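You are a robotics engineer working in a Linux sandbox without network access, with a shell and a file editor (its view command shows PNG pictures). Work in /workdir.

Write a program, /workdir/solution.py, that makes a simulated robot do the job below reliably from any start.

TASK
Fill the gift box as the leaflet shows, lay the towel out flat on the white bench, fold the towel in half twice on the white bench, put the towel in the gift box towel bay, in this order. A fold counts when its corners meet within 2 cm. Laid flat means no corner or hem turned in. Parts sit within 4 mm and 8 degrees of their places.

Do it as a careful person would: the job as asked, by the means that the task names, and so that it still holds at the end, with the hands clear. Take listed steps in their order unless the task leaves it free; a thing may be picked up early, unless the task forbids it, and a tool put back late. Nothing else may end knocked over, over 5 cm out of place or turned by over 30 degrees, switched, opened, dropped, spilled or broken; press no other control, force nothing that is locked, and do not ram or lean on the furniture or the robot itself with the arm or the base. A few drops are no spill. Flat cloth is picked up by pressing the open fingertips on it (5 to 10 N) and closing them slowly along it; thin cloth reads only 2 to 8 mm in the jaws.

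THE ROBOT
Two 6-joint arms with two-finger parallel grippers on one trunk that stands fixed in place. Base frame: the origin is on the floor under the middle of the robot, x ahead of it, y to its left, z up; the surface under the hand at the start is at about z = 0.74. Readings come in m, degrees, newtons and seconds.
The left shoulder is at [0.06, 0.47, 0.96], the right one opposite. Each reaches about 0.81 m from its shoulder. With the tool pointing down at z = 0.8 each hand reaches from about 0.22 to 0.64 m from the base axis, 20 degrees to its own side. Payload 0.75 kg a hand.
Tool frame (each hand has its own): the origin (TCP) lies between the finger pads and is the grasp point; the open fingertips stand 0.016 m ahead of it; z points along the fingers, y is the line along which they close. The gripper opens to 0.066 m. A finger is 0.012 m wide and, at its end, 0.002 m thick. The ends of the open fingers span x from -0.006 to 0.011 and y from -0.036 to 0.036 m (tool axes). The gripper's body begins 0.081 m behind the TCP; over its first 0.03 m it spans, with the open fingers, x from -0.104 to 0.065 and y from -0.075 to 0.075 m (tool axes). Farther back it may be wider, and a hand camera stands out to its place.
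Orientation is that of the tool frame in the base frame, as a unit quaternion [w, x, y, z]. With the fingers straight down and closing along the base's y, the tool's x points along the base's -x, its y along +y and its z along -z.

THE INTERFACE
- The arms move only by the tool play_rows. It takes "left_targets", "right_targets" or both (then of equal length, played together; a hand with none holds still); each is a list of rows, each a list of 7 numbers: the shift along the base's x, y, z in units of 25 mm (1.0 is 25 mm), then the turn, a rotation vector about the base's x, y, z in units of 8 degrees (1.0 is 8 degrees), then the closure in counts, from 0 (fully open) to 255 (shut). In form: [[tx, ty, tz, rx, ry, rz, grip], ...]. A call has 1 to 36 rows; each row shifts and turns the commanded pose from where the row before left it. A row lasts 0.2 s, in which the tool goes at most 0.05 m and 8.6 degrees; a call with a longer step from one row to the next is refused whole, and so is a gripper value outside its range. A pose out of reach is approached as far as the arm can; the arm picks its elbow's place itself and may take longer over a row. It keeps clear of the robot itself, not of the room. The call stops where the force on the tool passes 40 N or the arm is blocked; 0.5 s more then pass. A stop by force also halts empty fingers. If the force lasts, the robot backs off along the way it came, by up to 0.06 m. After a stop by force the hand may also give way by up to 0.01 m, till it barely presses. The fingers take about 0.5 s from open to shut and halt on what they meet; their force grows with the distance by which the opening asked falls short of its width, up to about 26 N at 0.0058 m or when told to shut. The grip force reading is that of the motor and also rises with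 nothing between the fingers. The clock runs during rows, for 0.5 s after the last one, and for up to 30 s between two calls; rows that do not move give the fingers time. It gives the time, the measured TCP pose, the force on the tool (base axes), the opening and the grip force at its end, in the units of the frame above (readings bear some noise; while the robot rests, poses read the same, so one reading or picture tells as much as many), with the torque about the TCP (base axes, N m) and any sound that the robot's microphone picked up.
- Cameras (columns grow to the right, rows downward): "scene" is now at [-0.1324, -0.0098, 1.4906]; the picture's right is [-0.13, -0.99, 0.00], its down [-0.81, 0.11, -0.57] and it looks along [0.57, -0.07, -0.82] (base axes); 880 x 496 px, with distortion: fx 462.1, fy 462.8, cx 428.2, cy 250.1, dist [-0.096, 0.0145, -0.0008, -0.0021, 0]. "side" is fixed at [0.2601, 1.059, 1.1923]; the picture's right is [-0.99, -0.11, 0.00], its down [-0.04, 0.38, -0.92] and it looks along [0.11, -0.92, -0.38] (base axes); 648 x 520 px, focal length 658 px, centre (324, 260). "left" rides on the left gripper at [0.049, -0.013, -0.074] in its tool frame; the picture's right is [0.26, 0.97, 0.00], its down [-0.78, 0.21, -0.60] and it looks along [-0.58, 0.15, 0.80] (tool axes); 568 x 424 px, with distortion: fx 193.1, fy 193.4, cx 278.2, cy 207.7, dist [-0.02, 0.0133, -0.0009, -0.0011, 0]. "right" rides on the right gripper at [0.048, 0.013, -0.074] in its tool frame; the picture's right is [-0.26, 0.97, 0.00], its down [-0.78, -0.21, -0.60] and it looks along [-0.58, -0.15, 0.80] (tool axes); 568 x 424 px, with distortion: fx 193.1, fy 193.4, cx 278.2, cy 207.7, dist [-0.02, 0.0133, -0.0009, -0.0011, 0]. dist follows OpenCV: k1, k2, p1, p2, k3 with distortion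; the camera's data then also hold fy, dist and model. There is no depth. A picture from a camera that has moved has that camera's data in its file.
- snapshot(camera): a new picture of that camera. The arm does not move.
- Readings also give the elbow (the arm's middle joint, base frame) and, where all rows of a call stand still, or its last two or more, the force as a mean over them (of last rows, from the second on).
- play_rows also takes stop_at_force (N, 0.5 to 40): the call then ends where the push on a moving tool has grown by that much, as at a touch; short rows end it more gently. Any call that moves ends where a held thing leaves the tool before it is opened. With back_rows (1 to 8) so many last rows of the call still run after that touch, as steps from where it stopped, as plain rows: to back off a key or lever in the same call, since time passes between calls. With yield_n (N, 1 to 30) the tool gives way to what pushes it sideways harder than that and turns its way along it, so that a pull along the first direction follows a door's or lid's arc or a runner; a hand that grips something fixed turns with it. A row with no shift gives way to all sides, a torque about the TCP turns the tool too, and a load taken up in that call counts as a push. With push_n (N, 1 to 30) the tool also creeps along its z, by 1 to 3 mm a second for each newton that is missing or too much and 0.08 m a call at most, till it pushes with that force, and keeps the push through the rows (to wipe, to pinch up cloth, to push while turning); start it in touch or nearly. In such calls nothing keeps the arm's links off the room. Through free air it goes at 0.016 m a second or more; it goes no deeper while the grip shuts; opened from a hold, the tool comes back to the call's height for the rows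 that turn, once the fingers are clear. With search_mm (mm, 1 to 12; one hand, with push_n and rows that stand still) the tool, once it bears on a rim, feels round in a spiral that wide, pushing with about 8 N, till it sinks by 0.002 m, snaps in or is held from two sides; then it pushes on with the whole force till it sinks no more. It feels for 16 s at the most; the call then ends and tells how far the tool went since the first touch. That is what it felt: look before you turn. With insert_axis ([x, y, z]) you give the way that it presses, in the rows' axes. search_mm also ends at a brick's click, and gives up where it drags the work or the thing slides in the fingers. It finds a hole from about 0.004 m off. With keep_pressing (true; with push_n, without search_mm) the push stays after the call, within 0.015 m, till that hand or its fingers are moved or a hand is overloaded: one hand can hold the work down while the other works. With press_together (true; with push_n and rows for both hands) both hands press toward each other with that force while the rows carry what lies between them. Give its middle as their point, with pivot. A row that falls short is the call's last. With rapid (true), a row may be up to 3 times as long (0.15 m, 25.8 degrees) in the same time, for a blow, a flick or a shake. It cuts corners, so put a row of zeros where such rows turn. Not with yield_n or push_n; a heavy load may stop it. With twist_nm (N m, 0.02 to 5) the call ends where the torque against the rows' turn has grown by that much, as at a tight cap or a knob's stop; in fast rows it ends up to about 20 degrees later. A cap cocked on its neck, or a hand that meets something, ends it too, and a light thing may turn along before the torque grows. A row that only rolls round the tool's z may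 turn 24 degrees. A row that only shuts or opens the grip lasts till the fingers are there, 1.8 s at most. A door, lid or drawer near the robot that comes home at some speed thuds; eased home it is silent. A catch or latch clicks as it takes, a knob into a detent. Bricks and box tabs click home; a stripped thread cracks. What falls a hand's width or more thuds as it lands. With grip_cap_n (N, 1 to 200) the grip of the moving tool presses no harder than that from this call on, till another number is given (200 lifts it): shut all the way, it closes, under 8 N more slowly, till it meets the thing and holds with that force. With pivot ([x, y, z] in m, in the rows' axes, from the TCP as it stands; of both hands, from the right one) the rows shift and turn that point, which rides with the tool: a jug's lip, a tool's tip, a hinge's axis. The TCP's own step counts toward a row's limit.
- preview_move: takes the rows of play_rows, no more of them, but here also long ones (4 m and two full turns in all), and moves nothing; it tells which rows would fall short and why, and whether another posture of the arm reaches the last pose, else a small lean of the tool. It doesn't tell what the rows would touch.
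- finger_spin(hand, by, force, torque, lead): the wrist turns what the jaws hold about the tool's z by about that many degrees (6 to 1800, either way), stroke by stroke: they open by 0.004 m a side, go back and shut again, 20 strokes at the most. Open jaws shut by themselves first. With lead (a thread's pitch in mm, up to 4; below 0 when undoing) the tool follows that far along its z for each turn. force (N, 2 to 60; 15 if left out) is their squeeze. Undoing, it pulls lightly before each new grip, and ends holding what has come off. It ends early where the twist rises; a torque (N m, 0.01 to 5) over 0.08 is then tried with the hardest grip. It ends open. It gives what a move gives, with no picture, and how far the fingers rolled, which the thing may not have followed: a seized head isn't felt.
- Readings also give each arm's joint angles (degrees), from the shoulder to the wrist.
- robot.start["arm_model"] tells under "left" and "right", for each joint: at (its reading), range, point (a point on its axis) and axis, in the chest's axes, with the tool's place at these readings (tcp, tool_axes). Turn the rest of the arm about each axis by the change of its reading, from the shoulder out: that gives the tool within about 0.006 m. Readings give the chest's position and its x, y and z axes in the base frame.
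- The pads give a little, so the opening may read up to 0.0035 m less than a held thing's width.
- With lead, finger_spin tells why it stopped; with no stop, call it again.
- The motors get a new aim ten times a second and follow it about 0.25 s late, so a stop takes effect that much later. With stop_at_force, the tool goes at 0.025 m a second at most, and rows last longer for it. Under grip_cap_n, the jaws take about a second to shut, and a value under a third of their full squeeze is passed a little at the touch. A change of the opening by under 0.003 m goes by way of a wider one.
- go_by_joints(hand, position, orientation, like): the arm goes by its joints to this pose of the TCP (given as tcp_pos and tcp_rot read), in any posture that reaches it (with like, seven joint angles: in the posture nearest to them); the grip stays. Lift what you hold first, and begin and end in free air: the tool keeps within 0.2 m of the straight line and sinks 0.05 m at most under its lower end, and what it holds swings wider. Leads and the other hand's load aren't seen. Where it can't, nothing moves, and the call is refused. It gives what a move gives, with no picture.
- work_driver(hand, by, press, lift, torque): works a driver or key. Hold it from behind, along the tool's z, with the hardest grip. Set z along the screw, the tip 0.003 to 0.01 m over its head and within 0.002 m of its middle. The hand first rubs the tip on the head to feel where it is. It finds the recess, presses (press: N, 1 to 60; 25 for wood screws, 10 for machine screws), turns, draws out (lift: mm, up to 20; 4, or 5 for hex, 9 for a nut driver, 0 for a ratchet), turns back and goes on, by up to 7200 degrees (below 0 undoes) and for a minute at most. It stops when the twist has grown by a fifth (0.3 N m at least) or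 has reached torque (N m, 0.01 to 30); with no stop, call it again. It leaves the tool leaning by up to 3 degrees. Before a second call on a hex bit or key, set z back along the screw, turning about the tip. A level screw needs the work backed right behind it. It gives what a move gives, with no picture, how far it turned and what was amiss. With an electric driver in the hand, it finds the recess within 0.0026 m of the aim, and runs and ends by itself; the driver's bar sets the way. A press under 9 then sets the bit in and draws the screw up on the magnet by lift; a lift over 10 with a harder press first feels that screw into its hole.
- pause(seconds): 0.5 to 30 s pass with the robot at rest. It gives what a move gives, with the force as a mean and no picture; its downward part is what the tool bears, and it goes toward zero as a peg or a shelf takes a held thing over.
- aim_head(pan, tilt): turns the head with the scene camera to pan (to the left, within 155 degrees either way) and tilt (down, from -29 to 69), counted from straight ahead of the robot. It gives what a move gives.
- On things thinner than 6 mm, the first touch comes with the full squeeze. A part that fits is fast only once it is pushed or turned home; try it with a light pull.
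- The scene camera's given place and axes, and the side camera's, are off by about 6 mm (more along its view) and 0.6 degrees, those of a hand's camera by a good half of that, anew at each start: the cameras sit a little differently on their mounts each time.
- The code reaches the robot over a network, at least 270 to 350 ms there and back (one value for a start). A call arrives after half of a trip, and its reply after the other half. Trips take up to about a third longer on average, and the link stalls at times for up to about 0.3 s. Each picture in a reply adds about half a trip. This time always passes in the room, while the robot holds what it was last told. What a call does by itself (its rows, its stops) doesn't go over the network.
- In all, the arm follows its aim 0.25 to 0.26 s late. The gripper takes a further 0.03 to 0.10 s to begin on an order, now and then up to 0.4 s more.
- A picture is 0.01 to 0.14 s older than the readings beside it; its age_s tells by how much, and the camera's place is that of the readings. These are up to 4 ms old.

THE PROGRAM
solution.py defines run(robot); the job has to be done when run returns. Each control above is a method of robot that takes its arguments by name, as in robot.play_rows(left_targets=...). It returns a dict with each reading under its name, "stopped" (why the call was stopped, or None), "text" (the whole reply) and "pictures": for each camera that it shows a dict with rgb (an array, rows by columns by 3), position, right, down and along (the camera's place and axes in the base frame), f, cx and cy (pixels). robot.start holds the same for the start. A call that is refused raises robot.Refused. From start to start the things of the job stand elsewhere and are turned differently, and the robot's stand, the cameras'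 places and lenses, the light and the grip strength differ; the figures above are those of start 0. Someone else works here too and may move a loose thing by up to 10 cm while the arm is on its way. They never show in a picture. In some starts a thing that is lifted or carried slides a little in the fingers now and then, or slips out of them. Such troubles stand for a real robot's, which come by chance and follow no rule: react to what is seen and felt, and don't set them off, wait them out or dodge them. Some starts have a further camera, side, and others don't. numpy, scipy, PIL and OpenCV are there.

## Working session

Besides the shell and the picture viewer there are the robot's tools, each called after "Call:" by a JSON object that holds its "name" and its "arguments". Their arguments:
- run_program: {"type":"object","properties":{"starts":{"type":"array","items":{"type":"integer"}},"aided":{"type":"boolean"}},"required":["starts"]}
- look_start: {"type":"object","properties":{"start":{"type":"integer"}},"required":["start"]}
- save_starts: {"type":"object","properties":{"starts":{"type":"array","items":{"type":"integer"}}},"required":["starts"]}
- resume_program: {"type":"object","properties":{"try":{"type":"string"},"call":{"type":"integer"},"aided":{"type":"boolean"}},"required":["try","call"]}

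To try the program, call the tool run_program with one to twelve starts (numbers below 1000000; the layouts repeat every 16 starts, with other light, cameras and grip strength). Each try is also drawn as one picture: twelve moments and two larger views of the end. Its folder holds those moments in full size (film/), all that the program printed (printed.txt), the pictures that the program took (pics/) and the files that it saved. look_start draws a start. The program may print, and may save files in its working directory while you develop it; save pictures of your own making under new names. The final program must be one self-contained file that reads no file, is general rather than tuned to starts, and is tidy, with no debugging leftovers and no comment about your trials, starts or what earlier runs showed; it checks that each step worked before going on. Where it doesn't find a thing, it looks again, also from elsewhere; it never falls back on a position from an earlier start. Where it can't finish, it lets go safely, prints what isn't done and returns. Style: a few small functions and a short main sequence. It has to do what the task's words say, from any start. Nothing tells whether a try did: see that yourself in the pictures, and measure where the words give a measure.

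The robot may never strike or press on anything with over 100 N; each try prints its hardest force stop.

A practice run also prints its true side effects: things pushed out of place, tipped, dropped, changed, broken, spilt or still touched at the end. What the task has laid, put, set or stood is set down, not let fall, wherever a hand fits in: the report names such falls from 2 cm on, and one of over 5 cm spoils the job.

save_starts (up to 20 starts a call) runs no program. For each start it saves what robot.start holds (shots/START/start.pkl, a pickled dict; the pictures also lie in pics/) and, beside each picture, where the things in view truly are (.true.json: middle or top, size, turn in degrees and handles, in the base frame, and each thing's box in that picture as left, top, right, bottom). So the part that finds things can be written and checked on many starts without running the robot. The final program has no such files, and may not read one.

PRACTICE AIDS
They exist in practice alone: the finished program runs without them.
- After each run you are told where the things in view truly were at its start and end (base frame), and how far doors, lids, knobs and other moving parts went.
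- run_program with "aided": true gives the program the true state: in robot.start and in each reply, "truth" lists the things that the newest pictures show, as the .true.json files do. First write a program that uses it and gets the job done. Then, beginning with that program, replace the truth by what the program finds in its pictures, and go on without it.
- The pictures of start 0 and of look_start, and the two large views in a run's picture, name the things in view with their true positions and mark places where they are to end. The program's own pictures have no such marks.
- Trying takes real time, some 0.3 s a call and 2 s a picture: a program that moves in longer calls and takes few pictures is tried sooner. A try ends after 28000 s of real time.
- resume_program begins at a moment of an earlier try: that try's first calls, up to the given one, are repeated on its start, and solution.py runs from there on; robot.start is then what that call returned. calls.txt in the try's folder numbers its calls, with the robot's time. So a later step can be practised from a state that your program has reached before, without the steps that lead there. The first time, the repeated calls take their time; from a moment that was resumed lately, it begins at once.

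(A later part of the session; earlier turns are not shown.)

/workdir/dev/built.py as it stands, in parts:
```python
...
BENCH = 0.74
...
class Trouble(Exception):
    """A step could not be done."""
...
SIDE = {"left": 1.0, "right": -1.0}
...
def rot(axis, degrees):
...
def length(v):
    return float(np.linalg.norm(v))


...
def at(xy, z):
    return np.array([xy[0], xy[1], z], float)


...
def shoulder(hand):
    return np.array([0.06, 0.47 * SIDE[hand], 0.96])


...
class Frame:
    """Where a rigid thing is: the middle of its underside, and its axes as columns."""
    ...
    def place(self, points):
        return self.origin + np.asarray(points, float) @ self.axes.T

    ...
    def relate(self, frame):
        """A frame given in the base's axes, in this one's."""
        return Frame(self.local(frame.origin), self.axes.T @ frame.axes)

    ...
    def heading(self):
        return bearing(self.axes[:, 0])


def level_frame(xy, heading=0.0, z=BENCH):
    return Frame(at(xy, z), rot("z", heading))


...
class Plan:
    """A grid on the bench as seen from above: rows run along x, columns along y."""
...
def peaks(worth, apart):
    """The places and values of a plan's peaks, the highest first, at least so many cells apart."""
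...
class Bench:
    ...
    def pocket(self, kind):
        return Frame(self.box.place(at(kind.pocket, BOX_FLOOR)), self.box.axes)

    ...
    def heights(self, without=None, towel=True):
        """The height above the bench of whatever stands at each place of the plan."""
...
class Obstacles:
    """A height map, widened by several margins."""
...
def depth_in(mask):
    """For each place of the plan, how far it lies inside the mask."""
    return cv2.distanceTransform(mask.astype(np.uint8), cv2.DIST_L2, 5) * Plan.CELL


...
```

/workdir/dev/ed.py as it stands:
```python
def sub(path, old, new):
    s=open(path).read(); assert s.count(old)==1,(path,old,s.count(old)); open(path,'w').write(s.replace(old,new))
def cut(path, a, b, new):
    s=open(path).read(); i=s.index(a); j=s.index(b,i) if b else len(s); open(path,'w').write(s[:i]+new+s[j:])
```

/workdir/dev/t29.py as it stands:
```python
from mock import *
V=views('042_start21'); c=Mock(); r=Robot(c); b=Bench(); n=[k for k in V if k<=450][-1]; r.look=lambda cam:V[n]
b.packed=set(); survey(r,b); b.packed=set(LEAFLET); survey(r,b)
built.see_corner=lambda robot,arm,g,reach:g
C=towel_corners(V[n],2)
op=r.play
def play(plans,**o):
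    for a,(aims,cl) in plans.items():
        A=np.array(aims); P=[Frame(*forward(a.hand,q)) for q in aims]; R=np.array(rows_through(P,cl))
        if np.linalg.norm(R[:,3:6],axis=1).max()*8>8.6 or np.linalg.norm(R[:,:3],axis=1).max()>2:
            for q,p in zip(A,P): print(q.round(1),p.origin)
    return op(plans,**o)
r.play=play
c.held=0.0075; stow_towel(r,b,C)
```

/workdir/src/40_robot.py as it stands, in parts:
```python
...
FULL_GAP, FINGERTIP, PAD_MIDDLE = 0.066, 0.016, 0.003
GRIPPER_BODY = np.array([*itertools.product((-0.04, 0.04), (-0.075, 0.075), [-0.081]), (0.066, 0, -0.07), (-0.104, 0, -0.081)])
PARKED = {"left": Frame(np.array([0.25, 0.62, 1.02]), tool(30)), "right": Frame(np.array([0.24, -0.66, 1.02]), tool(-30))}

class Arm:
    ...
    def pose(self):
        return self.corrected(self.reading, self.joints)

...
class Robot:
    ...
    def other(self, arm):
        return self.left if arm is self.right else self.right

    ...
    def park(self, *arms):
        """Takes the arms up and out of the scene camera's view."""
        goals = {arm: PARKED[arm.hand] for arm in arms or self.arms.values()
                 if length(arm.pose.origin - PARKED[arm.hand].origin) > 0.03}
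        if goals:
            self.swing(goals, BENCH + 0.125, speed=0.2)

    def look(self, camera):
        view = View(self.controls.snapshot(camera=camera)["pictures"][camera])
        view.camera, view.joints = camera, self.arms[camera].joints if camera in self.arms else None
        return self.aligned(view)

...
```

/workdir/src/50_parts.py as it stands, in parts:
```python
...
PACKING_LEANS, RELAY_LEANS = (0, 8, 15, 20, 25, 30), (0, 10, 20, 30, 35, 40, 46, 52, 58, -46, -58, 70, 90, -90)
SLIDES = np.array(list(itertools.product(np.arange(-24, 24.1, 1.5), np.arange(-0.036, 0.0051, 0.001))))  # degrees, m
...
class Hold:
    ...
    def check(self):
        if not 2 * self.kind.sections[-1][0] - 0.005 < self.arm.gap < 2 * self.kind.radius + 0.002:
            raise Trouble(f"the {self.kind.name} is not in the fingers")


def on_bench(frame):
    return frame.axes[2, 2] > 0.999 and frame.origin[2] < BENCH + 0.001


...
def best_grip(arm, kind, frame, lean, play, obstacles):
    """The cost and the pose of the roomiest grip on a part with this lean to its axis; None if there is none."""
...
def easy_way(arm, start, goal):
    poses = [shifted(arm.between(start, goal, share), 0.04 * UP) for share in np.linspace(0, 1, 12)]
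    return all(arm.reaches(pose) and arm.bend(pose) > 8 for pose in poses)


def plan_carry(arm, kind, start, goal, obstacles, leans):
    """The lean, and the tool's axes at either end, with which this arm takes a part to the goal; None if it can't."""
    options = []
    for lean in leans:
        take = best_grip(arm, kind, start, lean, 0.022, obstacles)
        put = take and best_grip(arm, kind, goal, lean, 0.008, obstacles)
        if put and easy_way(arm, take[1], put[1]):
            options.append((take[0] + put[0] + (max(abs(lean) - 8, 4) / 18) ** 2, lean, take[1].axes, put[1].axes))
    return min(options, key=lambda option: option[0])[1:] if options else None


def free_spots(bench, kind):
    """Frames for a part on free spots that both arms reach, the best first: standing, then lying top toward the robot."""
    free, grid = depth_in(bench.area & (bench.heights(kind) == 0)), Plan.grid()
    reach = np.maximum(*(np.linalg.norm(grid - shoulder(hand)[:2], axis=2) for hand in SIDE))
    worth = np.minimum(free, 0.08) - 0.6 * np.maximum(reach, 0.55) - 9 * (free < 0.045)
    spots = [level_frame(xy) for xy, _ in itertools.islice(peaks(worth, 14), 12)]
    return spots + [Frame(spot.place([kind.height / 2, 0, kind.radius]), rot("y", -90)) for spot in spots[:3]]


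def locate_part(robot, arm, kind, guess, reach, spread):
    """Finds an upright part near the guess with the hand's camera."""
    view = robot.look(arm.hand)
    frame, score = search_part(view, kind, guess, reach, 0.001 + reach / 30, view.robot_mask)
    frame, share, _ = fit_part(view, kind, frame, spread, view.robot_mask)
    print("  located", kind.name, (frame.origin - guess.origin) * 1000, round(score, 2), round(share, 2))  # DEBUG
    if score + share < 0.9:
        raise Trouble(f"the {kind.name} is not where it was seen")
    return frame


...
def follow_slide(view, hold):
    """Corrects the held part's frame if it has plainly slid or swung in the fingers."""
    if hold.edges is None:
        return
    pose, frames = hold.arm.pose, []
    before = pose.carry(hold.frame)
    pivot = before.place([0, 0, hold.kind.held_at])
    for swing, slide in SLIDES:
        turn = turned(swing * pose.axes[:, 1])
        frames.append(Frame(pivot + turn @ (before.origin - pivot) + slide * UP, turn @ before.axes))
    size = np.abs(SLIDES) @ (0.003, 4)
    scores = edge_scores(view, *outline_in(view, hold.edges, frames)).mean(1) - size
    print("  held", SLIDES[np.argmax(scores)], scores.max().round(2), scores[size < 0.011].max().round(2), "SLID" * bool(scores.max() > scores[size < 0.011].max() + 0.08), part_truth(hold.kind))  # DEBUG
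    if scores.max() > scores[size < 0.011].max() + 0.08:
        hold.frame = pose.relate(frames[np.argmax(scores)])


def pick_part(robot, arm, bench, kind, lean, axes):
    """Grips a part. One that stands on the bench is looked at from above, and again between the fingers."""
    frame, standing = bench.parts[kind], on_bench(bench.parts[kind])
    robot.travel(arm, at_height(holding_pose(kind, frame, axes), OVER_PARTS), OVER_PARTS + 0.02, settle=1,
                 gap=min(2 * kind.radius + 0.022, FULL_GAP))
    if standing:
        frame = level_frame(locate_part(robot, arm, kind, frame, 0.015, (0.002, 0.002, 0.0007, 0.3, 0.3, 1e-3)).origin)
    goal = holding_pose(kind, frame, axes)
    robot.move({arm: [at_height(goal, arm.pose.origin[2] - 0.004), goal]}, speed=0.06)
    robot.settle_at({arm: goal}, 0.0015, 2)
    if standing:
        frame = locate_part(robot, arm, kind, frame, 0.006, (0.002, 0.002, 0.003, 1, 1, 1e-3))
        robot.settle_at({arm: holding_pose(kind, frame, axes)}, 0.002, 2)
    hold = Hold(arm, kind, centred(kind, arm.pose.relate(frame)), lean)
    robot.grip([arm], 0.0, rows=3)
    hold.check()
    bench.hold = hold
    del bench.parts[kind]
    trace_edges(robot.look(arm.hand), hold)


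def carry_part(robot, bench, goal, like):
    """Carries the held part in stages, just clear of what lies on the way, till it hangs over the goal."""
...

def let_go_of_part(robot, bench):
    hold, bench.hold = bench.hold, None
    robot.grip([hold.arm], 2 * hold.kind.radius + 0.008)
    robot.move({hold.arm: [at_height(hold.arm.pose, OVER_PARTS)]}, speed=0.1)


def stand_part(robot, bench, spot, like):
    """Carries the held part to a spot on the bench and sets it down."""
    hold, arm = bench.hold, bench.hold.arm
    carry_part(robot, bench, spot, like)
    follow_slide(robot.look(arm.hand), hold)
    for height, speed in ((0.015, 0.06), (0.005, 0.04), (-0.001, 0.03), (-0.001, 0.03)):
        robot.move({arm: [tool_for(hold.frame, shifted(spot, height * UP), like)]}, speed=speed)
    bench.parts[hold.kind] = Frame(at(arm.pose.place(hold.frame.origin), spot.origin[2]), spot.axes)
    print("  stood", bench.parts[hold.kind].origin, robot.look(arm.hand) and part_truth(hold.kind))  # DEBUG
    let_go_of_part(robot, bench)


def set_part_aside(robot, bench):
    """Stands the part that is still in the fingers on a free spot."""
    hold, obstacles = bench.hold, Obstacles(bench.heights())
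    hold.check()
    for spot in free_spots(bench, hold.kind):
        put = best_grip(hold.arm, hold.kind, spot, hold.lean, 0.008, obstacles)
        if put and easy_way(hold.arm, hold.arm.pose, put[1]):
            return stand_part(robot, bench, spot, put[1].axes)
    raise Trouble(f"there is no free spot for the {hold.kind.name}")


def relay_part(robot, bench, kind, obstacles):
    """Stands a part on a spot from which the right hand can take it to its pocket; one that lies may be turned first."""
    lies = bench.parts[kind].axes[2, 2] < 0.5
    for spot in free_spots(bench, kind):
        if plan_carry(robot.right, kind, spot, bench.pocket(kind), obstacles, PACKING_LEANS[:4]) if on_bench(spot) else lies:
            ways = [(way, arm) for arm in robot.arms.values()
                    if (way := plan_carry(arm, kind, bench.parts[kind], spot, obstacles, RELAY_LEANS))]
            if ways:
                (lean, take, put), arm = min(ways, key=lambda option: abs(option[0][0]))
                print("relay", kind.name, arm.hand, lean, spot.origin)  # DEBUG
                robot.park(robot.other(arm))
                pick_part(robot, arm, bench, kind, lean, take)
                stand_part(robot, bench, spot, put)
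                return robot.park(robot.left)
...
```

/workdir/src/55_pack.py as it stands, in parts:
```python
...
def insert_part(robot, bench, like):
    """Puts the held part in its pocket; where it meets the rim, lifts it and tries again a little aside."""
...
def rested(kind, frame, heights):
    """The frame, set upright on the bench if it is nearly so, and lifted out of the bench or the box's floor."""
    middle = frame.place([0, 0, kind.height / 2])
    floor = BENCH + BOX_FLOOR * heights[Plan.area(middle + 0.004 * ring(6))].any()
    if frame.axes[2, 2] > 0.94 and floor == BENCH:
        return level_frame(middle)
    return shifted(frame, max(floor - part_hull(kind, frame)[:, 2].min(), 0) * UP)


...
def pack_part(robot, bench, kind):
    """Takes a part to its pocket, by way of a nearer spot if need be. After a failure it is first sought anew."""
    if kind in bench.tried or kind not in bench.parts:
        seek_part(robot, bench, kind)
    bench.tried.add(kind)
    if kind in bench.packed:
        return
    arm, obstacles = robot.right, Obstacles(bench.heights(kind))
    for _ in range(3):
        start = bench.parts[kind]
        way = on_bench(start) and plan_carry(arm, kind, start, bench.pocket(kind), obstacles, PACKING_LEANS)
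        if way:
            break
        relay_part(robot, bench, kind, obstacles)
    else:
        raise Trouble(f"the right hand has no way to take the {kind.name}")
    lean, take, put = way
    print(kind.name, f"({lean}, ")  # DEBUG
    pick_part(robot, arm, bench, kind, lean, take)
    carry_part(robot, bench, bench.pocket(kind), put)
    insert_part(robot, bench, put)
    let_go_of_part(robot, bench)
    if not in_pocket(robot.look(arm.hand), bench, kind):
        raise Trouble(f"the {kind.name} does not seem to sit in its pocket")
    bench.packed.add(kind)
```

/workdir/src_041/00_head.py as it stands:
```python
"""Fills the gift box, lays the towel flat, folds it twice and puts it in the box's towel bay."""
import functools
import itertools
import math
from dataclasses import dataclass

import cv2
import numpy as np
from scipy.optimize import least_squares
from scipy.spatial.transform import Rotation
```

```bash
cd /workdir; cp -r src src_043; PYTHONPATH=dev python3 - <<'E'
from ed import *
p='src/50_parts.py'
sub(p,'''def on_bench(frame):''','''@dataclass(order=True)
class Carry:
    """A way to move a part: its cost, the tool's lean on the part, and the tool's axes where it takes and puts it."""
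    cost: float
    lean: float = field(compare=False)
    take: np.ndarray = field(compare=False)
    put: np.ndarray = field(compare=False)
    arm: Arm = field(compare=False)
    goal: Frame = field(compare=False)


def on_bench(frame):''')
sub('src/00_head.py','from dataclasses import dataclass','from dataclasses import dataclass, field')
cut(p,'def plan_carry(','def free_spots(','''def plan_carry(arms, kind, start, goals, obstacles, leans):
    """The best way in which one of these arms takes a part to one of the goals, the first ones preferred; or None."""
    options = []
    for arm, lean in itertools.product(arms, leans):
        take = best_grip(arm, kind, start, lean, 0.022, obstacles)
        for rank, goal in enumerate(goals if take else ()):
            put = best_grip(arm, kind, goal, lean, 0.008, obstacles)
            if put and easy_way(arm, take[1], put[1]):
                cost = take[0] + put[0] + (max(abs(lean) - 8, 4) / 18) ** 2 + 0.15 * rank
                options.append(Carry(cost, lean, take[1].axes, put[1].axes, arm, goal))
    return min(options, default=None)


def plan_packing(robot, bench, kind, start, obstacles):
    return on_bench(start) and plan_carry([robot.right], kind, start, [bench.pocket(kind)], obstacles, PACKING_LEANS)


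''')
cut(p,'def free_spots(','def locate_part(','''def free_spots(bench, kind):
    """Frames for a part that stands on a free spot which both arms reach, the best first."""
    free, grid = depth_in(bench.area & (bench.heights(kind) == 0)), Plan.grid()
    reach = np.maximum(*(np.linalg.norm(grid - shoulder(hand)[:2], axis=2) for hand in SIDE))
    worth = np.minimum(free, 0.09) - 0.6 * np.maximum(reach, 0.55) - 9 * (free < 0.045)
    return [level_frame(xy) for xy, _ in itertools.islice(peaks(worth, 16), 12)]


def lying_on(spot, kind, heading):
    """The frame of a part that lies on a spot with its foot toward the heading."""
    turn = rot("z", heading)
    return Frame(spot.origin + turn @ [kind.height / 2, 0, kind.radius], turn @ rot("y", -90))


''')
sub(p,'''    before = pose.carry(hold.frame)
    pivot = before.place([0, 0, hold.kind.held_at])
    for swing, slide in SLIDES:''','''    before = pose.carry(hold.frame)
    pivot = before.place([0, 0, hold.kind.held_at])
    slides = SLIDES[SLIDES[:, 1] > (-0.014 if hold.arm.gap > 2 * hold.kind.radius - 0.0035 else -1)]
    for swing, slide in slides:''')
sub(p,'size = np.abs(SLIDES) @','size = np.abs(slides) @')
sub(p,'print("  held", SLIDES[','print("  held", hold.arm.gap, slides[')
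sub(p,'''def pick_part(robot, arm, bench, kind, lean, axes):
    """Grips a part. One that stands on the bench is looked at from above, and again between the fingers."""
    frame, standing = bench.parts[kind], on_bench(bench.parts[kind])
''','''def pick_part(robot, bench, kind, carry):
    """Grips a part. One that stands on the bench is looked at from above, and again between the fingers."""
    arm, axes, frame, standing = carry.arm, carry.take, bench.parts[kind], on_bench(bench.parts[kind])
    robot.park(robot.other(arm))
''')
sub(p,'arm.pose.relate(frame)), lean)','arm.pose.relate(frame)), carry.lean)')
sub(p,'''    bench.parts[hold.kind] = Frame(at(arm.pose.place(hold.frame.origin), spot.origin[2]), spot.axes)
''','''    foot = arm.pose.place(hold.frame.origin)
    if foot[2] > spot.origin[2] + 0.012:
        raise Trouble(f"the {hold.kind.name} did not get down to the bench")
    bench.parts[hold.kind] = Frame(at(foot, spot.origin[2]), spot.axes)
''')
cut(p,'def set_part_aside(',None,'''def set_part_aside(robot, bench):
    """Sets the part that is still in the fingers down on a free spot; upright, if the hand can."""
    hold, obstacles = bench.hold, Obstacles(bench.heights())
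    hold.check()
    spots = [spot for spot in free_spots(bench, hold.kind) if length((spot.origin - hold.arm.pose.origin)[:2]) > 0.03]
    for spot in spots + [lying_on(spot, hold.kind, 0) for spot in spots]:
        put = best_grip(hold.arm, hold.kind, spot, hold.lean, 0.008, obstacles)
        if put and easy_way(hold.arm, hold.arm.pose, put[1]):
            return stand_part(robot, bench, spot, put[1].axes)
    raise Trouble(f"there is no free spot for the {hold.kind.name}")


def plan_relay(robot, bench, kind, obstacles):
    """The way to a spot from which the right hand can pack the part; for one that lies, maybe to a better way of lying."""
    arms, start = robot.arms.values(), bench.parts[kind]
    onward = [(carry, spot) for spot in free_spots(bench, kind) if (carry := plan_packing(robot, bench, kind, spot, obstacles))]
    spots = [spot for _, spot in sorted(onward, key=lambda option: option[0].lean // 16)]
    carry = plan_carry(arms, kind, start, spots, obstacles, RELAY_LEANS)
    if carry or on_bench(start):
        return carry
    lying = [frame for spot in spots[:4] for heading in (0, 45, -45) for frame in [lying_on(spot, kind, heading)]
             if plan_carry(arms, kind, frame, spots[:4], obstacles, RELAY_LEANS)]
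    return plan_carry(arms, kind, start, lying, obstacles, RELAY_LEANS)
''')
p='src/55_pack.py'
cut(p,'''    arm, obstacles = robot.right, Obstacles(bench.heights(kind))''','''    let_go_of_part(robot, bench)
    if not in_pocket''','''    obstacles = Obstacles(bench.heights(kind))
    for relays in itertools.count():
        if carry := plan_packing(robot, bench, kind, bench.parts[kind], obstacles):
            break
        relay = relays < 3 and plan_relay(robot, bench, kind, obstacles)
        if not relay:
            raise Trouble(f"neither hand has a way to take the {kind.name}")
        print("relay", kind.name, relay.arm.hand, relay.lean, relay.goal.origin)  # DEBUG
        pick_part(robot, bench, kind, relay)
        stand_part(robot, bench, relay.goal, relay.put)
    print(kind.name, f"({carry.lean}, ")  # DEBUG
    pick_part(robot, bench, kind, carry)
    carry_part(robot, bench, carry.goal, carry.put)
    insert_part(robot, bench, carry.put)
''')
sub(p,'robot.look(arm.hand), bench, kind):\n        raise Trouble(f"the {kind.name} does not seem','robot.look("right"), bench, kind):\n        raise Trouble(f"the {kind.name} does not seem')
sub(p,'''    """The frame, set upright on the bench if it is nearly so, and lifted out of the bench or the box's floor."""''','''    """The frame, set upright if it is nearly so, and lifted out of the bench or the box's floor."""''')
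sub(p,'''    if frame.axes[2, 2] > 0.94 and floor == BENCH:
        return level_frame(middle)
''','''    if frame.axes[2, 2] > 0.94:
        frame = level_frame(middle, z=BENCH if floor == BENCH else middle[2] - kind.height / 2)
''')
sub('src/40_robot.py','''GRIPPER_BODY = np.array([*itertools.product((-0.04, 0.04), (-0.075, 0.075), [-0.081]), (0.066, 0, -0.07), (-0.104, 0, -0.081)])''','''GRIPPER_BODY = np.array([*itertools.product((-0.04, 0.04), (-0.075, 0.075), [-0.081]), (0.066, 0, -0.07),
                         (-0.104, 0, -0.081), (-0.02, 0, -0.2), (0.02, 0, -0.2)])''')
E
cd dev; time python3 t31.py; python3 t25.py | tail -12; python3 t29.py | tail -12; grep -n "gap\|held" ../runs/042_start1[59]/printed.txt | grep -i "cap\|SLID" | head
```

```text
['relay body wash bottle left 40 [0.408 0.    0.74 ]', 'body wash bottle (8, '] 50 1.9
['relay shampoo bottle left 0 [0.33  0.037 0.74 ]', 'shampoo bottle (0, '] 102 2.5
['bath oil bottle (0, '] 134 0.2
['lotion bottle (20, '] 168 0.2
['relay candle tin left 0 [ 0.33  -0.008  0.74 ]', 'candle tin (8, '] 218 2.7
['relay hand cream jar left 30 [ 0.33  -0.008  0.74 ]', 'hand cream jar (0, '] 271 2.0
['bath salt jar (8, '] 304 0.2
(0.35, 0.0) ['left90+left70 6s', 'left-46 2s', 'left-58 2s', 'left-58 2s', 'right-46 2s', 'right-58 2s', 'right-58 2s', 'right-46 2s']
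(0.45, -0.15) ['right70 2s', 'right90+right-58 6s', 'right70 2s', 'right-46 2s', 'right-58 2s', 'right70 2s', 'right-58 2s', 'right-58 1s']
(0.58, -0.35) ['right90+right-58 5s', 'right90+right-58 5s', 'right-58 1s', 'right-58 1s', 'right70 1s', 'right-58 1s', 'right-46 1s', 'right70 1s']
(0.5, 0.2) ['left90+left70 5s', 'left-58 1s', 'left-90+right-58 4s', 'left-90+right-58 5s', 'left-58 2s', 'left-46 2s', 'left70 2s', 'left90+left70 6s']
(0.3, -0.5) 2
(0.66, -0.2) 2
(0.65, 0.2) 2
(0.28, 0.0) 2
(0.66, 0.0) 2
  tip [0.37 0.06 1.18] 
  widths [np.float32(0.0), np.float32(0.0)]
  tip [0.37 0.06 1.18] 
  tip [0.37 0.06 1.18] 
  took 0 0.235 30 [ 68.279   2.232 101.771  74.298 -47.769 -69.7  ] 0.003
  tip [0.37 0.06 1.18] 
  tip [0.37 0.06 1.18] 
  widths [np.float32(0.0), np.float32(0.0)]
  tip [0.37 0.06 1.18] 
  tip [0.37 0.06 1.18] 
  took 0.003 0.231 -30 [ 38.09    2.701 100.377 -74.863 -47.007  70.715] 0.003
  FAR [0.013] 189
  corners [[0.451, 0.248], [0.444, 0.026], [0.308, 0.031], [0.309, 0.244]] [1.0, 1.0, 1.0, 0.98] 0 [ 6. 11. -2. 18.] 0
  truth 
  FAR [0.013] 1
  touch [(np.float64(-0.9), np.int64(10))]
  scoop [('right', 0.0075)]


../runs/042_start15/printed.txt:20:  held [ 1.5   -0.005] 0.83 0.61 SLID ('truth', array([-0.5, -4.4, 30. ]), 1)
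../runs/042_start15/printed.txt:84:  held [ 0.    -0.003] 0.85 0.76 SLID ('truth', array([  0.4, -14.5,  20. ]), 4)
../runs/042_start15/printed.txt:316:  held [ 3.    -0.001] 0.88 0.74 SLID ('truth', array([-4.6,  6. , 41. ]), 2)
../runs/042_start15/printed.txt:586:  held [6. 0.] 0.83 0.75 SLID ('truth', array([ 1.5,  0.3, 31. ]), 6)
../runs/042_start19/printed.txt:52:  held [4.5 0. ] 0.91 0.79 SLID ('truth', array([ 3.7, -2.8, 31. ]), 6)
../runs/042_start19/printed.txt:87:  held [7.5 0. ] 0.74 0.59 SLID ('truth', array([ 4.9, -0.9, 30. ]), 6)
../runs/042_start19/printed.txt:123:  held [ 4.5   -0.001] 0.69 0.53 SLID ('truth', array([-219.8, -387.6,   57. ]), 8)
real	1m31.860s
user	1m30.245s
sys	0m0.827s
```

```bash
cd /workdir; cat src/60_cloth.py src/62_room.py
```

```text
# ---------------------------------------------------------------- handling cloth

SCOOPS = {  # by layers: how far the fingertips start inside and outside a hem, and their first and last tilt
    1: (0.022, 0.007, 13, 13), 2: (0.024, 0.009, 20, 25), 4: (0.03, 0.012, 20, 36)}
EXCESS = ((-0.013, 0.018), (-0.02, 0.025), (-0.025, 0.03))  # by folds: how far a side may be off its length
INSET = 0.025  # a single hem is held this far from its corner


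def fingertips_at(xy, heading, lean, z=BENCH):
    return with_fingertips(at(xy, z), tool(heading, lean))


def least_lean(arm, places, margin=2.0):
    """The least lean with which the fingertips reach all these (place, heading); None if there is none."""
    for lean in range(0, 43, 3):
        poses = [fingertips_at(xy, heading, lean, BENCH + z) for xy, heading in places for z in (0, 0.07)]
        if all(arm.reaches(pose, margin) for pose in poses):
            return lean
    return None


def depth_in(mask):
    """For each place of the plan, how far it lies inside the mask."""
    return cv2.distanceTransform(mask.astype(np.uint8), cv2.DIST_L2, 5) * Plan.CELL


def lowest_tip_height(pose, gap):
    """How far the lowest corner of the fingertips is above the bench."""
    return pose.place(list(itertools.product((-0.002, 0.008), (-gap / 2, gap / 2), [FINGERTIP])))[:, 2].min() - BENCH


def press(robot, ways, closures, force):
    """Takes the hands along their ways and the fingers through the closures while the fingertips press down."""
    robot.call("play_rows", push_n=force, **{
        arm.hand + "_targets": rows_through(way + way[-1:] * len(closures), closures) for arm, way in ways.items()})
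    for arm in ways:
        arm.closure, arm.aim = closures[-1], None


def touch_down(robot, poses, height=0.0):
    """Lowers the open fingertips at these poses till they bear on what lies there, about `height` over the bench."""
    poses = {arm: shifted(pose, (height + 0.006 - lowest_tip_height(pose, arm.gap)) * UP) for arm, pose in poses.items()}
    robot.move({arm: [shifted(pose, 0.008 * UP), pose] for arm, pose in poses.items()}, speed=0.04, may_stop=True)
    for _ in range(4):
        before = {arm: arm.pose.origin[2] for arm in poses}
        press(robot, {arm: [arm.pose] for arm in poses}, [max(arm.closure for arm in poses)] * 4, 8)
        print("  touch", [(round(1000 * lowest_tip_height(arm.pose, arm.gap), 1), arm.force[2]) for arm in poses])  # DEBUG
        if all(before[arm] - arm.pose.origin[2] < 0.0005 or arm.force[2] > 9 for arm in poses):
            return


def pinch(robot, arm, pose, height):
    """Presses the open fingertips on the cloth at this pose and closes them slowly along it."""
    touch_down(robot, {arm: pose}, height)
    press(robot, {arm: [arm.pose]}, [*np.linspace(arm.closure, 255, 12), 255, 255], 8)


def scoop_way(arm, hem, inward, layers, height=0.0):
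    """The tool's poses while the fingers shut from astride a hem: the inner tip stays, the outer keeps on the bench."""
    inside, outside, first, last = SCOOPS[layers]
    shares = np.linspace(0, 1, int((inside + outside) / 0.0035) + 1)
    heading = arm.azimuth(hem) + wrap(bearing(inward) + 90 - arm.azimuth(hem), 180)
    for more, lean in itertools.product((0, 6, -6, 12), range(0, 37, 3)):
        way = []
        for gap, tilt in zip((1 - shares) * (inside + outside), first + more + shares * (last - first)):
            rise = max(gap * math.sin(math.radians(tilt)), 0.0018 * layers + 0.001)
            way.append(with_fingertips(at(hem + inward * (inside - gap / 2), BENCH + height + rise / 2),
                                       turned(tilt * np.cross(inward, UP)) @ tool(heading, lean)))
        if arm.reaches(way[0], 1.5) and arm.reaches(way[-1], 1.5):
            return way
    raise Trouble(f"the towel lies out of the {arm.hand} arm's reach")


def scoop(robot, hems, layers):
    """Takes hems, given as (point, inward): one fingertip pins the cloth, the other slides under its edge."""
    ways = {arm: scoop_way(arm, *hem, layers) for arm, hem in hems.items()}
    touch_down(robot, {arm: way[0] for arm, way in ways.items()})
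    steps = len(next(iter(ways.values())))
    press(robot, ways, [*np.linspace(closure_for(sum(SCOOPS[layers][:2])), 255, steps), 255, 255], 6)
    robot.move({arm: [shifted(arm.pose, 0.022 * UP)] for arm in hems}, speed=0.06, may_stop=True)
    print("  scoop", [(arm.hand, arm.gap) for arm in hems])  # DEBUG
    return all(holds_cloth(arm, layers) for arm in hems)


def holds_cloth(arm, layers=1):
    return arm.gap > 0.00175 * layers - 0.0005


def towel_evidence(view, hidden=False):
    """For each pixel: 1 where it shows the towel, -1 where it doesn't, 0 where something is in the way."""
    like = view.likeness(TOWEL_COLOUR)
    return (2 * like - 1) * ~(view.robot_mask & (like < 0.5) | hidden)


def fit_corner(view, guess, reach, hidden=False):
    """The towel's corner near the guess, a frame whose x and y run along its hems; and how fully its tip shows."""
    evidence, radius, found = towel_evidence(view, hidden), reach + 0.04, []
    steps = np.arange(-radius, radius, 0.001)
    grid = np.stack(np.meshgrid(steps, steps, [0], indexing="ij"), -1)[:, :, 0]
    away = np.linalg.norm(grid, axis=2)
    for turn in range(-18, 19, 3):
        frame = Frame(guess.origin, rot("z", turn) @ guess.axes)
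        seen = view.sample(evidence, view.project(frame.place(grid))) * (away < radius)
        score = seen[::-1, ::-1].cumsum(0).cumsum(1)[::-1, ::-1] - 200 * away - 1e6 * (away > reach) - 0.03 * turn ** 2
        row, column = np.unravel_index(np.argmax(score), score.shape)
        tip = seen[row + 3:row + 20, column + 3:column + 20]
        found.append((score.max(), Frame(frame.place(grid[row, column]), frame.axes),
                      np.maximum(tip, 0).sum() / max(np.abs(tip).sum(), 60)))
    return max(found, key=lambda f: f[0])[1:]


def corner_frame(place, along, across, layers=1):
    """A corner on the bench; its x is `along` one hem, its y is the level normal on the side of `across`."""
    x = unit(at(along, 0))
    y = np.cross(UP, x) * np.sign(np.cross(UP, x)[:2] @ across[:2])
    return Frame(at(place, BENCH + layers * LAYER * 0.7), np.array([x, y, UP]).T)


def grooves(view, z):
    """The part of the plan where a dark line shows on the level z, as along a hem that lies on cloth."""
    shade = cv2.GaussianBlur(Plan.of(view, np.log(np.maximum(view.colours[..., 1], 0.02)), z), (0, 0), 0.6)
    return cv2.morphologyEx(shade, cv2.MORPH_BLACKHAT, disc(3)) > 0.1


def towel_corners(view, folds, floor=0.0, hidden=False):
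    """The corners of the towel if it lies as a smooth rectangle, folded so many times; else None.

    Their frames have x along its length and come in the order far left, far right, near right, near left."""
    layers, size = 2 ** folds, np.array([TOWEL_LENGTH / (1 + (folds > 1)), TOWEL_WIDTH / (1 + (folds > 0))])
    plan = Plan.of(view, towel_evidence(view, hidden), BENCH + floor + layers * LAYER)
    middle, _ = fit_rectangle(plan, size / 2)
    axes, fits = rot("z", wrap(middle.heading + 90, 180) - 90), []
    for a, b in ((-1, 1), (1, 1), (1, -1), (-1, -1)):
        guess = corner_frame(middle.origin + axes @ at(size * (a, b) / 2, 0), -a * axes[:, 0], -b * axes[:, 1], layers)
        fits.append(fit_corner(view, shifted(guess, floor * UP), 0.025, hidden))
    places = np.array([corner.origin for corner, _ in fits])
    inside = Plan.area(places)
    astray = ((plan < 0) & (depth_in(inside) > 0.012) | (plan > 0) & grown(inside, 30) & ~grown(inside, 6)
              | (plan > 0) & grooves(view, BENCH + floor + layers * LAYER) & (depth_in(inside) > 0.024)).sum()
    excess = np.linalg.norm(places - np.roll(places, -1, 0), axis=1) - np.tile(size, 2)
    print("  corners", places[:, :2].round(3).tolist(), [round(float(f), 2) for _, f in fits], astray, (excess * 1000).round(), ((plan > 0) & grooves(view, BENCH + floor + layers * LAYER) & (depth_in(inside) > 0.024)).sum())  # DEBUG
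    print("  truth", robot_truth())  # DEBUG
    least, most = EXCESS[folds]
    if min(fill for _, fill in fits) < 0.75 or astray * Plan.CELL ** 2 > 0.0001 or excess.min() < least or excess.max() > most:
        return None
    return [corner for corner, _ in fits]


def see_corner(robot, arm, guess, reach):
    corner, fill = fit_corner(robot.look(arm.hand), guess, reach)
    print("  corner", arm.hand, ((corner.origin - guess.origin) * 1000).round(), round(float(fill), 2), robot.controls.near(corner.origin))  # DEBUG
    if fill < 0.5 or length(corner.origin - guess.origin) > reach - 0.002:
        raise Trouble("a corner of the towel is not where it was seen")
    return corner


def take_hems(robot, corners, inset, layers):
    """Has each arm scoop the hem that runs along its corner's x, `inset` from that corner."""
    def hems():
        return {arm: (corner.place([inset, 0, 0]), corner.axes[:, 1]) for arm, corner in corners.items()}

    for _ in range(3):
        hover = {arm: scoop_way(arm, *hem, layers, 0.037)[0] for arm, hem in hems().items()}
        level = np.clip(max(arm.pose.origin[2] for arm in corners), BENCH + 0.1, BENCH + 0.18)
        robot.move({arm: [reaching(arm, at(pose.origin, level), pose.axes), pose] for arm, pose in hover.items()},
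                   settle=1, gap=sum(SCOOPS[layers][:2]))
        corners = {arm: see_corner(robot, arm, corner, 0.03) for arm, corner in corners.items()}
        if scoop(robot, hems(), layers):
            return corners
        robot.move({arm: [shifted(arm.pose, -0.014 * UP)] for arm in corners}, speed=0.06, may_stop=True)
        let_go(robot, {arm: -inward for arm, (_, inward) in hems().items()})
    raise Trouble("the fingers keep missing the towel's hem")


def check_hold(arms, layers=1):
    if not all(holds_cloth(arm, max(layers - 0.5, 1)) for arm in arms):
        raise Trouble("the towel slipped out of the fingers")


def let_go(robot, ways, gap=0.032):
    """Opens the fingers, and lifts the hands off the way that each hem falls."""
    robot.grip(ways, gap, rows=2)
    robot.move({arm: [reaching(arm, fingertips(arm) + out * way + up * UP, arm.pose.axes)
                      for out, up in ((0.008, 0.012), (0.01, 0.05))] for arm, way in ways.items()}, speed=0.07, may_stop=True)


# ---------------------------------------------------------------- making room for the towel

def towel_site(bench):
    """Where the flat towel's near right corner is to lie: in reach of both hands, and well clear of the box."""
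    near, grid = max(0.285, bench.front + 0.025), Plan.grid()
    taken = grown(Plan.area(block_hull(bench.box, BOX_HALF, 0)), 16)
    for hull in bench.hulls():
        taken |= grown(Plan.area(hull), 32)
    beside = taken & (grid[..., 0] > near - 0.02) & (grid[..., 0] < near + TOWEL_WIDTH + 0.01)
    return np.array([near, grid[beside][:, 1].max(initial=-0.06), BENCH])


def heap_grips(robot, bench):
    """Arms and poses with which to take hold of an outer part of the towel, off any rim; the best first."""
    grid, heights = Plan.grid(), bench.heights(towel=False)
    rims = cv2.morphologyEx(heights, cv2.MORPH_GRADIENT, disc(1)) > 0.01
    off_rim, obstacles = np.minimum(depth_in(~rims), 0.03), Obstacles(heights * (heights > TRAY_HEIGHT))
    middle, options = grid[bench.towel].mean(0), []
    for arm, turn in itertools.product(robot.arms.values(), range(-60, 61, 15)):
        heading = arm.azimuth(middle) + turn
        across = np.round(0.025 / Plan.CELL * rot("z", heading)[:2, 1]).astype(int)
        clear, cloth = (np.minimum.reduce([np.roll(plan, side * across, (0, 1)) for side in (-1, 0, 1)])
                        for plan in (off_rim, np.minimum(depth_in(bench.towel), 0.016)))
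        worth = (1.5 * cloth + clear + 0.1 * np.linalg.norm(grid - middle, axis=2) - ~bench.towel
                 - 0.3 * np.maximum(np.linalg.norm(grid - shoulder(arm.hand)[:2], axis=2), 0.55))
        for xy, best in itertools.islice(peaks(worth, 16), 4):
            lean = least_lean(arm, [(xy, heading)])
            pose = None if lean is None else fingertips_at(xy, heading, lean, BENCH + 0.008)
            if pose and best > -0.9 and obstacles.room(pose.place(gripper_points(arm.hand, 0.06))):
                options.append((best - abs(turn) / 20000, arm, pose))
    return [option[1:] for option in sorted(options, key=lambda option: -option[0])]


def take_heap(robot, bench):
    """Grips the towel anywhere and lifts it a little; returns the arm that holds it."""
    missed = []
    for _ in range(5):
        survey(robot, bench)
        grips = heap_grips(robot, bench) if bench.towel.any() else []
        grips = [grip for grip in grips if all(length(grip[1].origin - place) > 0.03 for place in missed)]
        if not grips:
            break
        arm, pose = grips[0]
        robot.travel(arm, shifted(pose, 0.07 * UP), BENCH + 0.15, settle=1, gap=0.06)
        view = robot.look(arm.hand)
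        spot = pose.place([PAD_MIDDLE, 0, FINGERTIP]) + 0.012 * ring(12)
        if view.sample(towel_evidence(view), view.project(spot)).sum() < 0:
            continue
        pinch(robot, arm, pose, 0.008)
        robot.move({arm: [reaching(arm, fingertips(arm) + 0.12 * UP, pose.axes)]}, speed=0.1)
        print("  heap", arm.hand, pose.origin, arm.gap)  # DEBUG
        if holds_cloth(arm):
            return arm
        missed.append(pose.origin)
    raise Trouble("the towel could not be taken hold of")


def put_down(robot, bench, arm):
    """Lowers the towel that this hand holds onto the free part of the bench, and lets go."""
    spot = towel_site(bench) + [0.11, 0.12, 0]
    way = [reaching(arm, at(spot, BENCH + z), tool(arm.azimuth(spot))) for z in (0.36, 0.2, 0.04)]
    robot.swing({arm: way[0]}, BENCH + 0.34, speed=0.14)
    robot.move({arm: way[1:]}, speed=0.14, may_stop=True)
    robot.grip([arm], FULL_GAP)


def tray_grip(tray):
    return fingertips_at(tray.place([0.003 - TRAY_HALF[0], 0, 0]), tray.heading - 90, 0, BENCH + 0.008)


def slide_tray(robot, bench, goal, tolerance):
    """Takes the tray by its near rim and slides it to the goal."""
    arm = robot.left
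    for _ in range(3):
        if length(bench.tray.origin - goal.origin) < tolerance and abs(wrap(bench.tray.heading - goal.heading, 180)) < 10:
            return
        grip = tray_grip(bench.tray)
        robot.travel(arm, reaching(arm, at(grip.origin, BENCH + 0.07), grip.axes), BENCH + 0.12, settle=1, gap=0.04)
        seen = find_tray(robot.look(arm.hand))
        print("  tray", seen and (seen.origin - bench.tray.origin, seen.heading - bench.tray.heading))  # DEBUG
        if seen and length(seen.origin - bench.tray.origin) < 0.04:
            robot.move({arm: [shifted(tray_grip(seen), 0.03 * UP), tray_grip(seen)]}, speed=0.06)
            robot.grip([arm], 0.0, rows=3)
            print("  tray gap", arm.gap)  # DEBUG
            robot.move({arm: [shifted(tray_grip(goal), 0.001 * UP)]}, speed=0.08, turn_rate=15)
            robot.grip([arm], 0.03)
            robot.move({arm: [reaching(arm, fingertips(arm) + 0.05 * UP, arm.pose.axes)]}, speed=0.1)
        survey(robot, bench)
    raise Trouble("the tray could not be slid to its place")


def tray_siding(robot, bench):
    """A place for the tray behind the part of the bench that the towel needs."""
    left_edge = Plan.grid()[bench.area & (np.abs(Plan.grid()[..., 0] - bench.front - 0.4) < 0.05)][:, 1].max()
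    y = min(left_edge - 0.125, shoulder("left")[1])
    places = [level_frame((bench.front + depth + TRAY_HALF[0], y)) for depth in np.arange(0.405, 0.3, -0.005)]
    return next((place for place in places if robot.left.reaches(shifted(tray_grip(place), 0.03 * UP), 1.0)), places[-1])


def make_room(robot, bench):
    """Takes the towel off its tray, and slides the tray to the back of the bench."""
    for _ in range(4):
        survey(robot, bench)
        if bench.tray is None:
            return
        if not (bench.towel & grown(bench.tray_area(), 6)).any():
            bench.tray_home = bench.tray_home or bench.tray
            return slide_tray(robot, bench, tray_siding(robot, bench), 0.04)
        put_down(robot, bench, take_heap(robot, bench))
    raise Trouble("the towel could not be taken off the tray")
```

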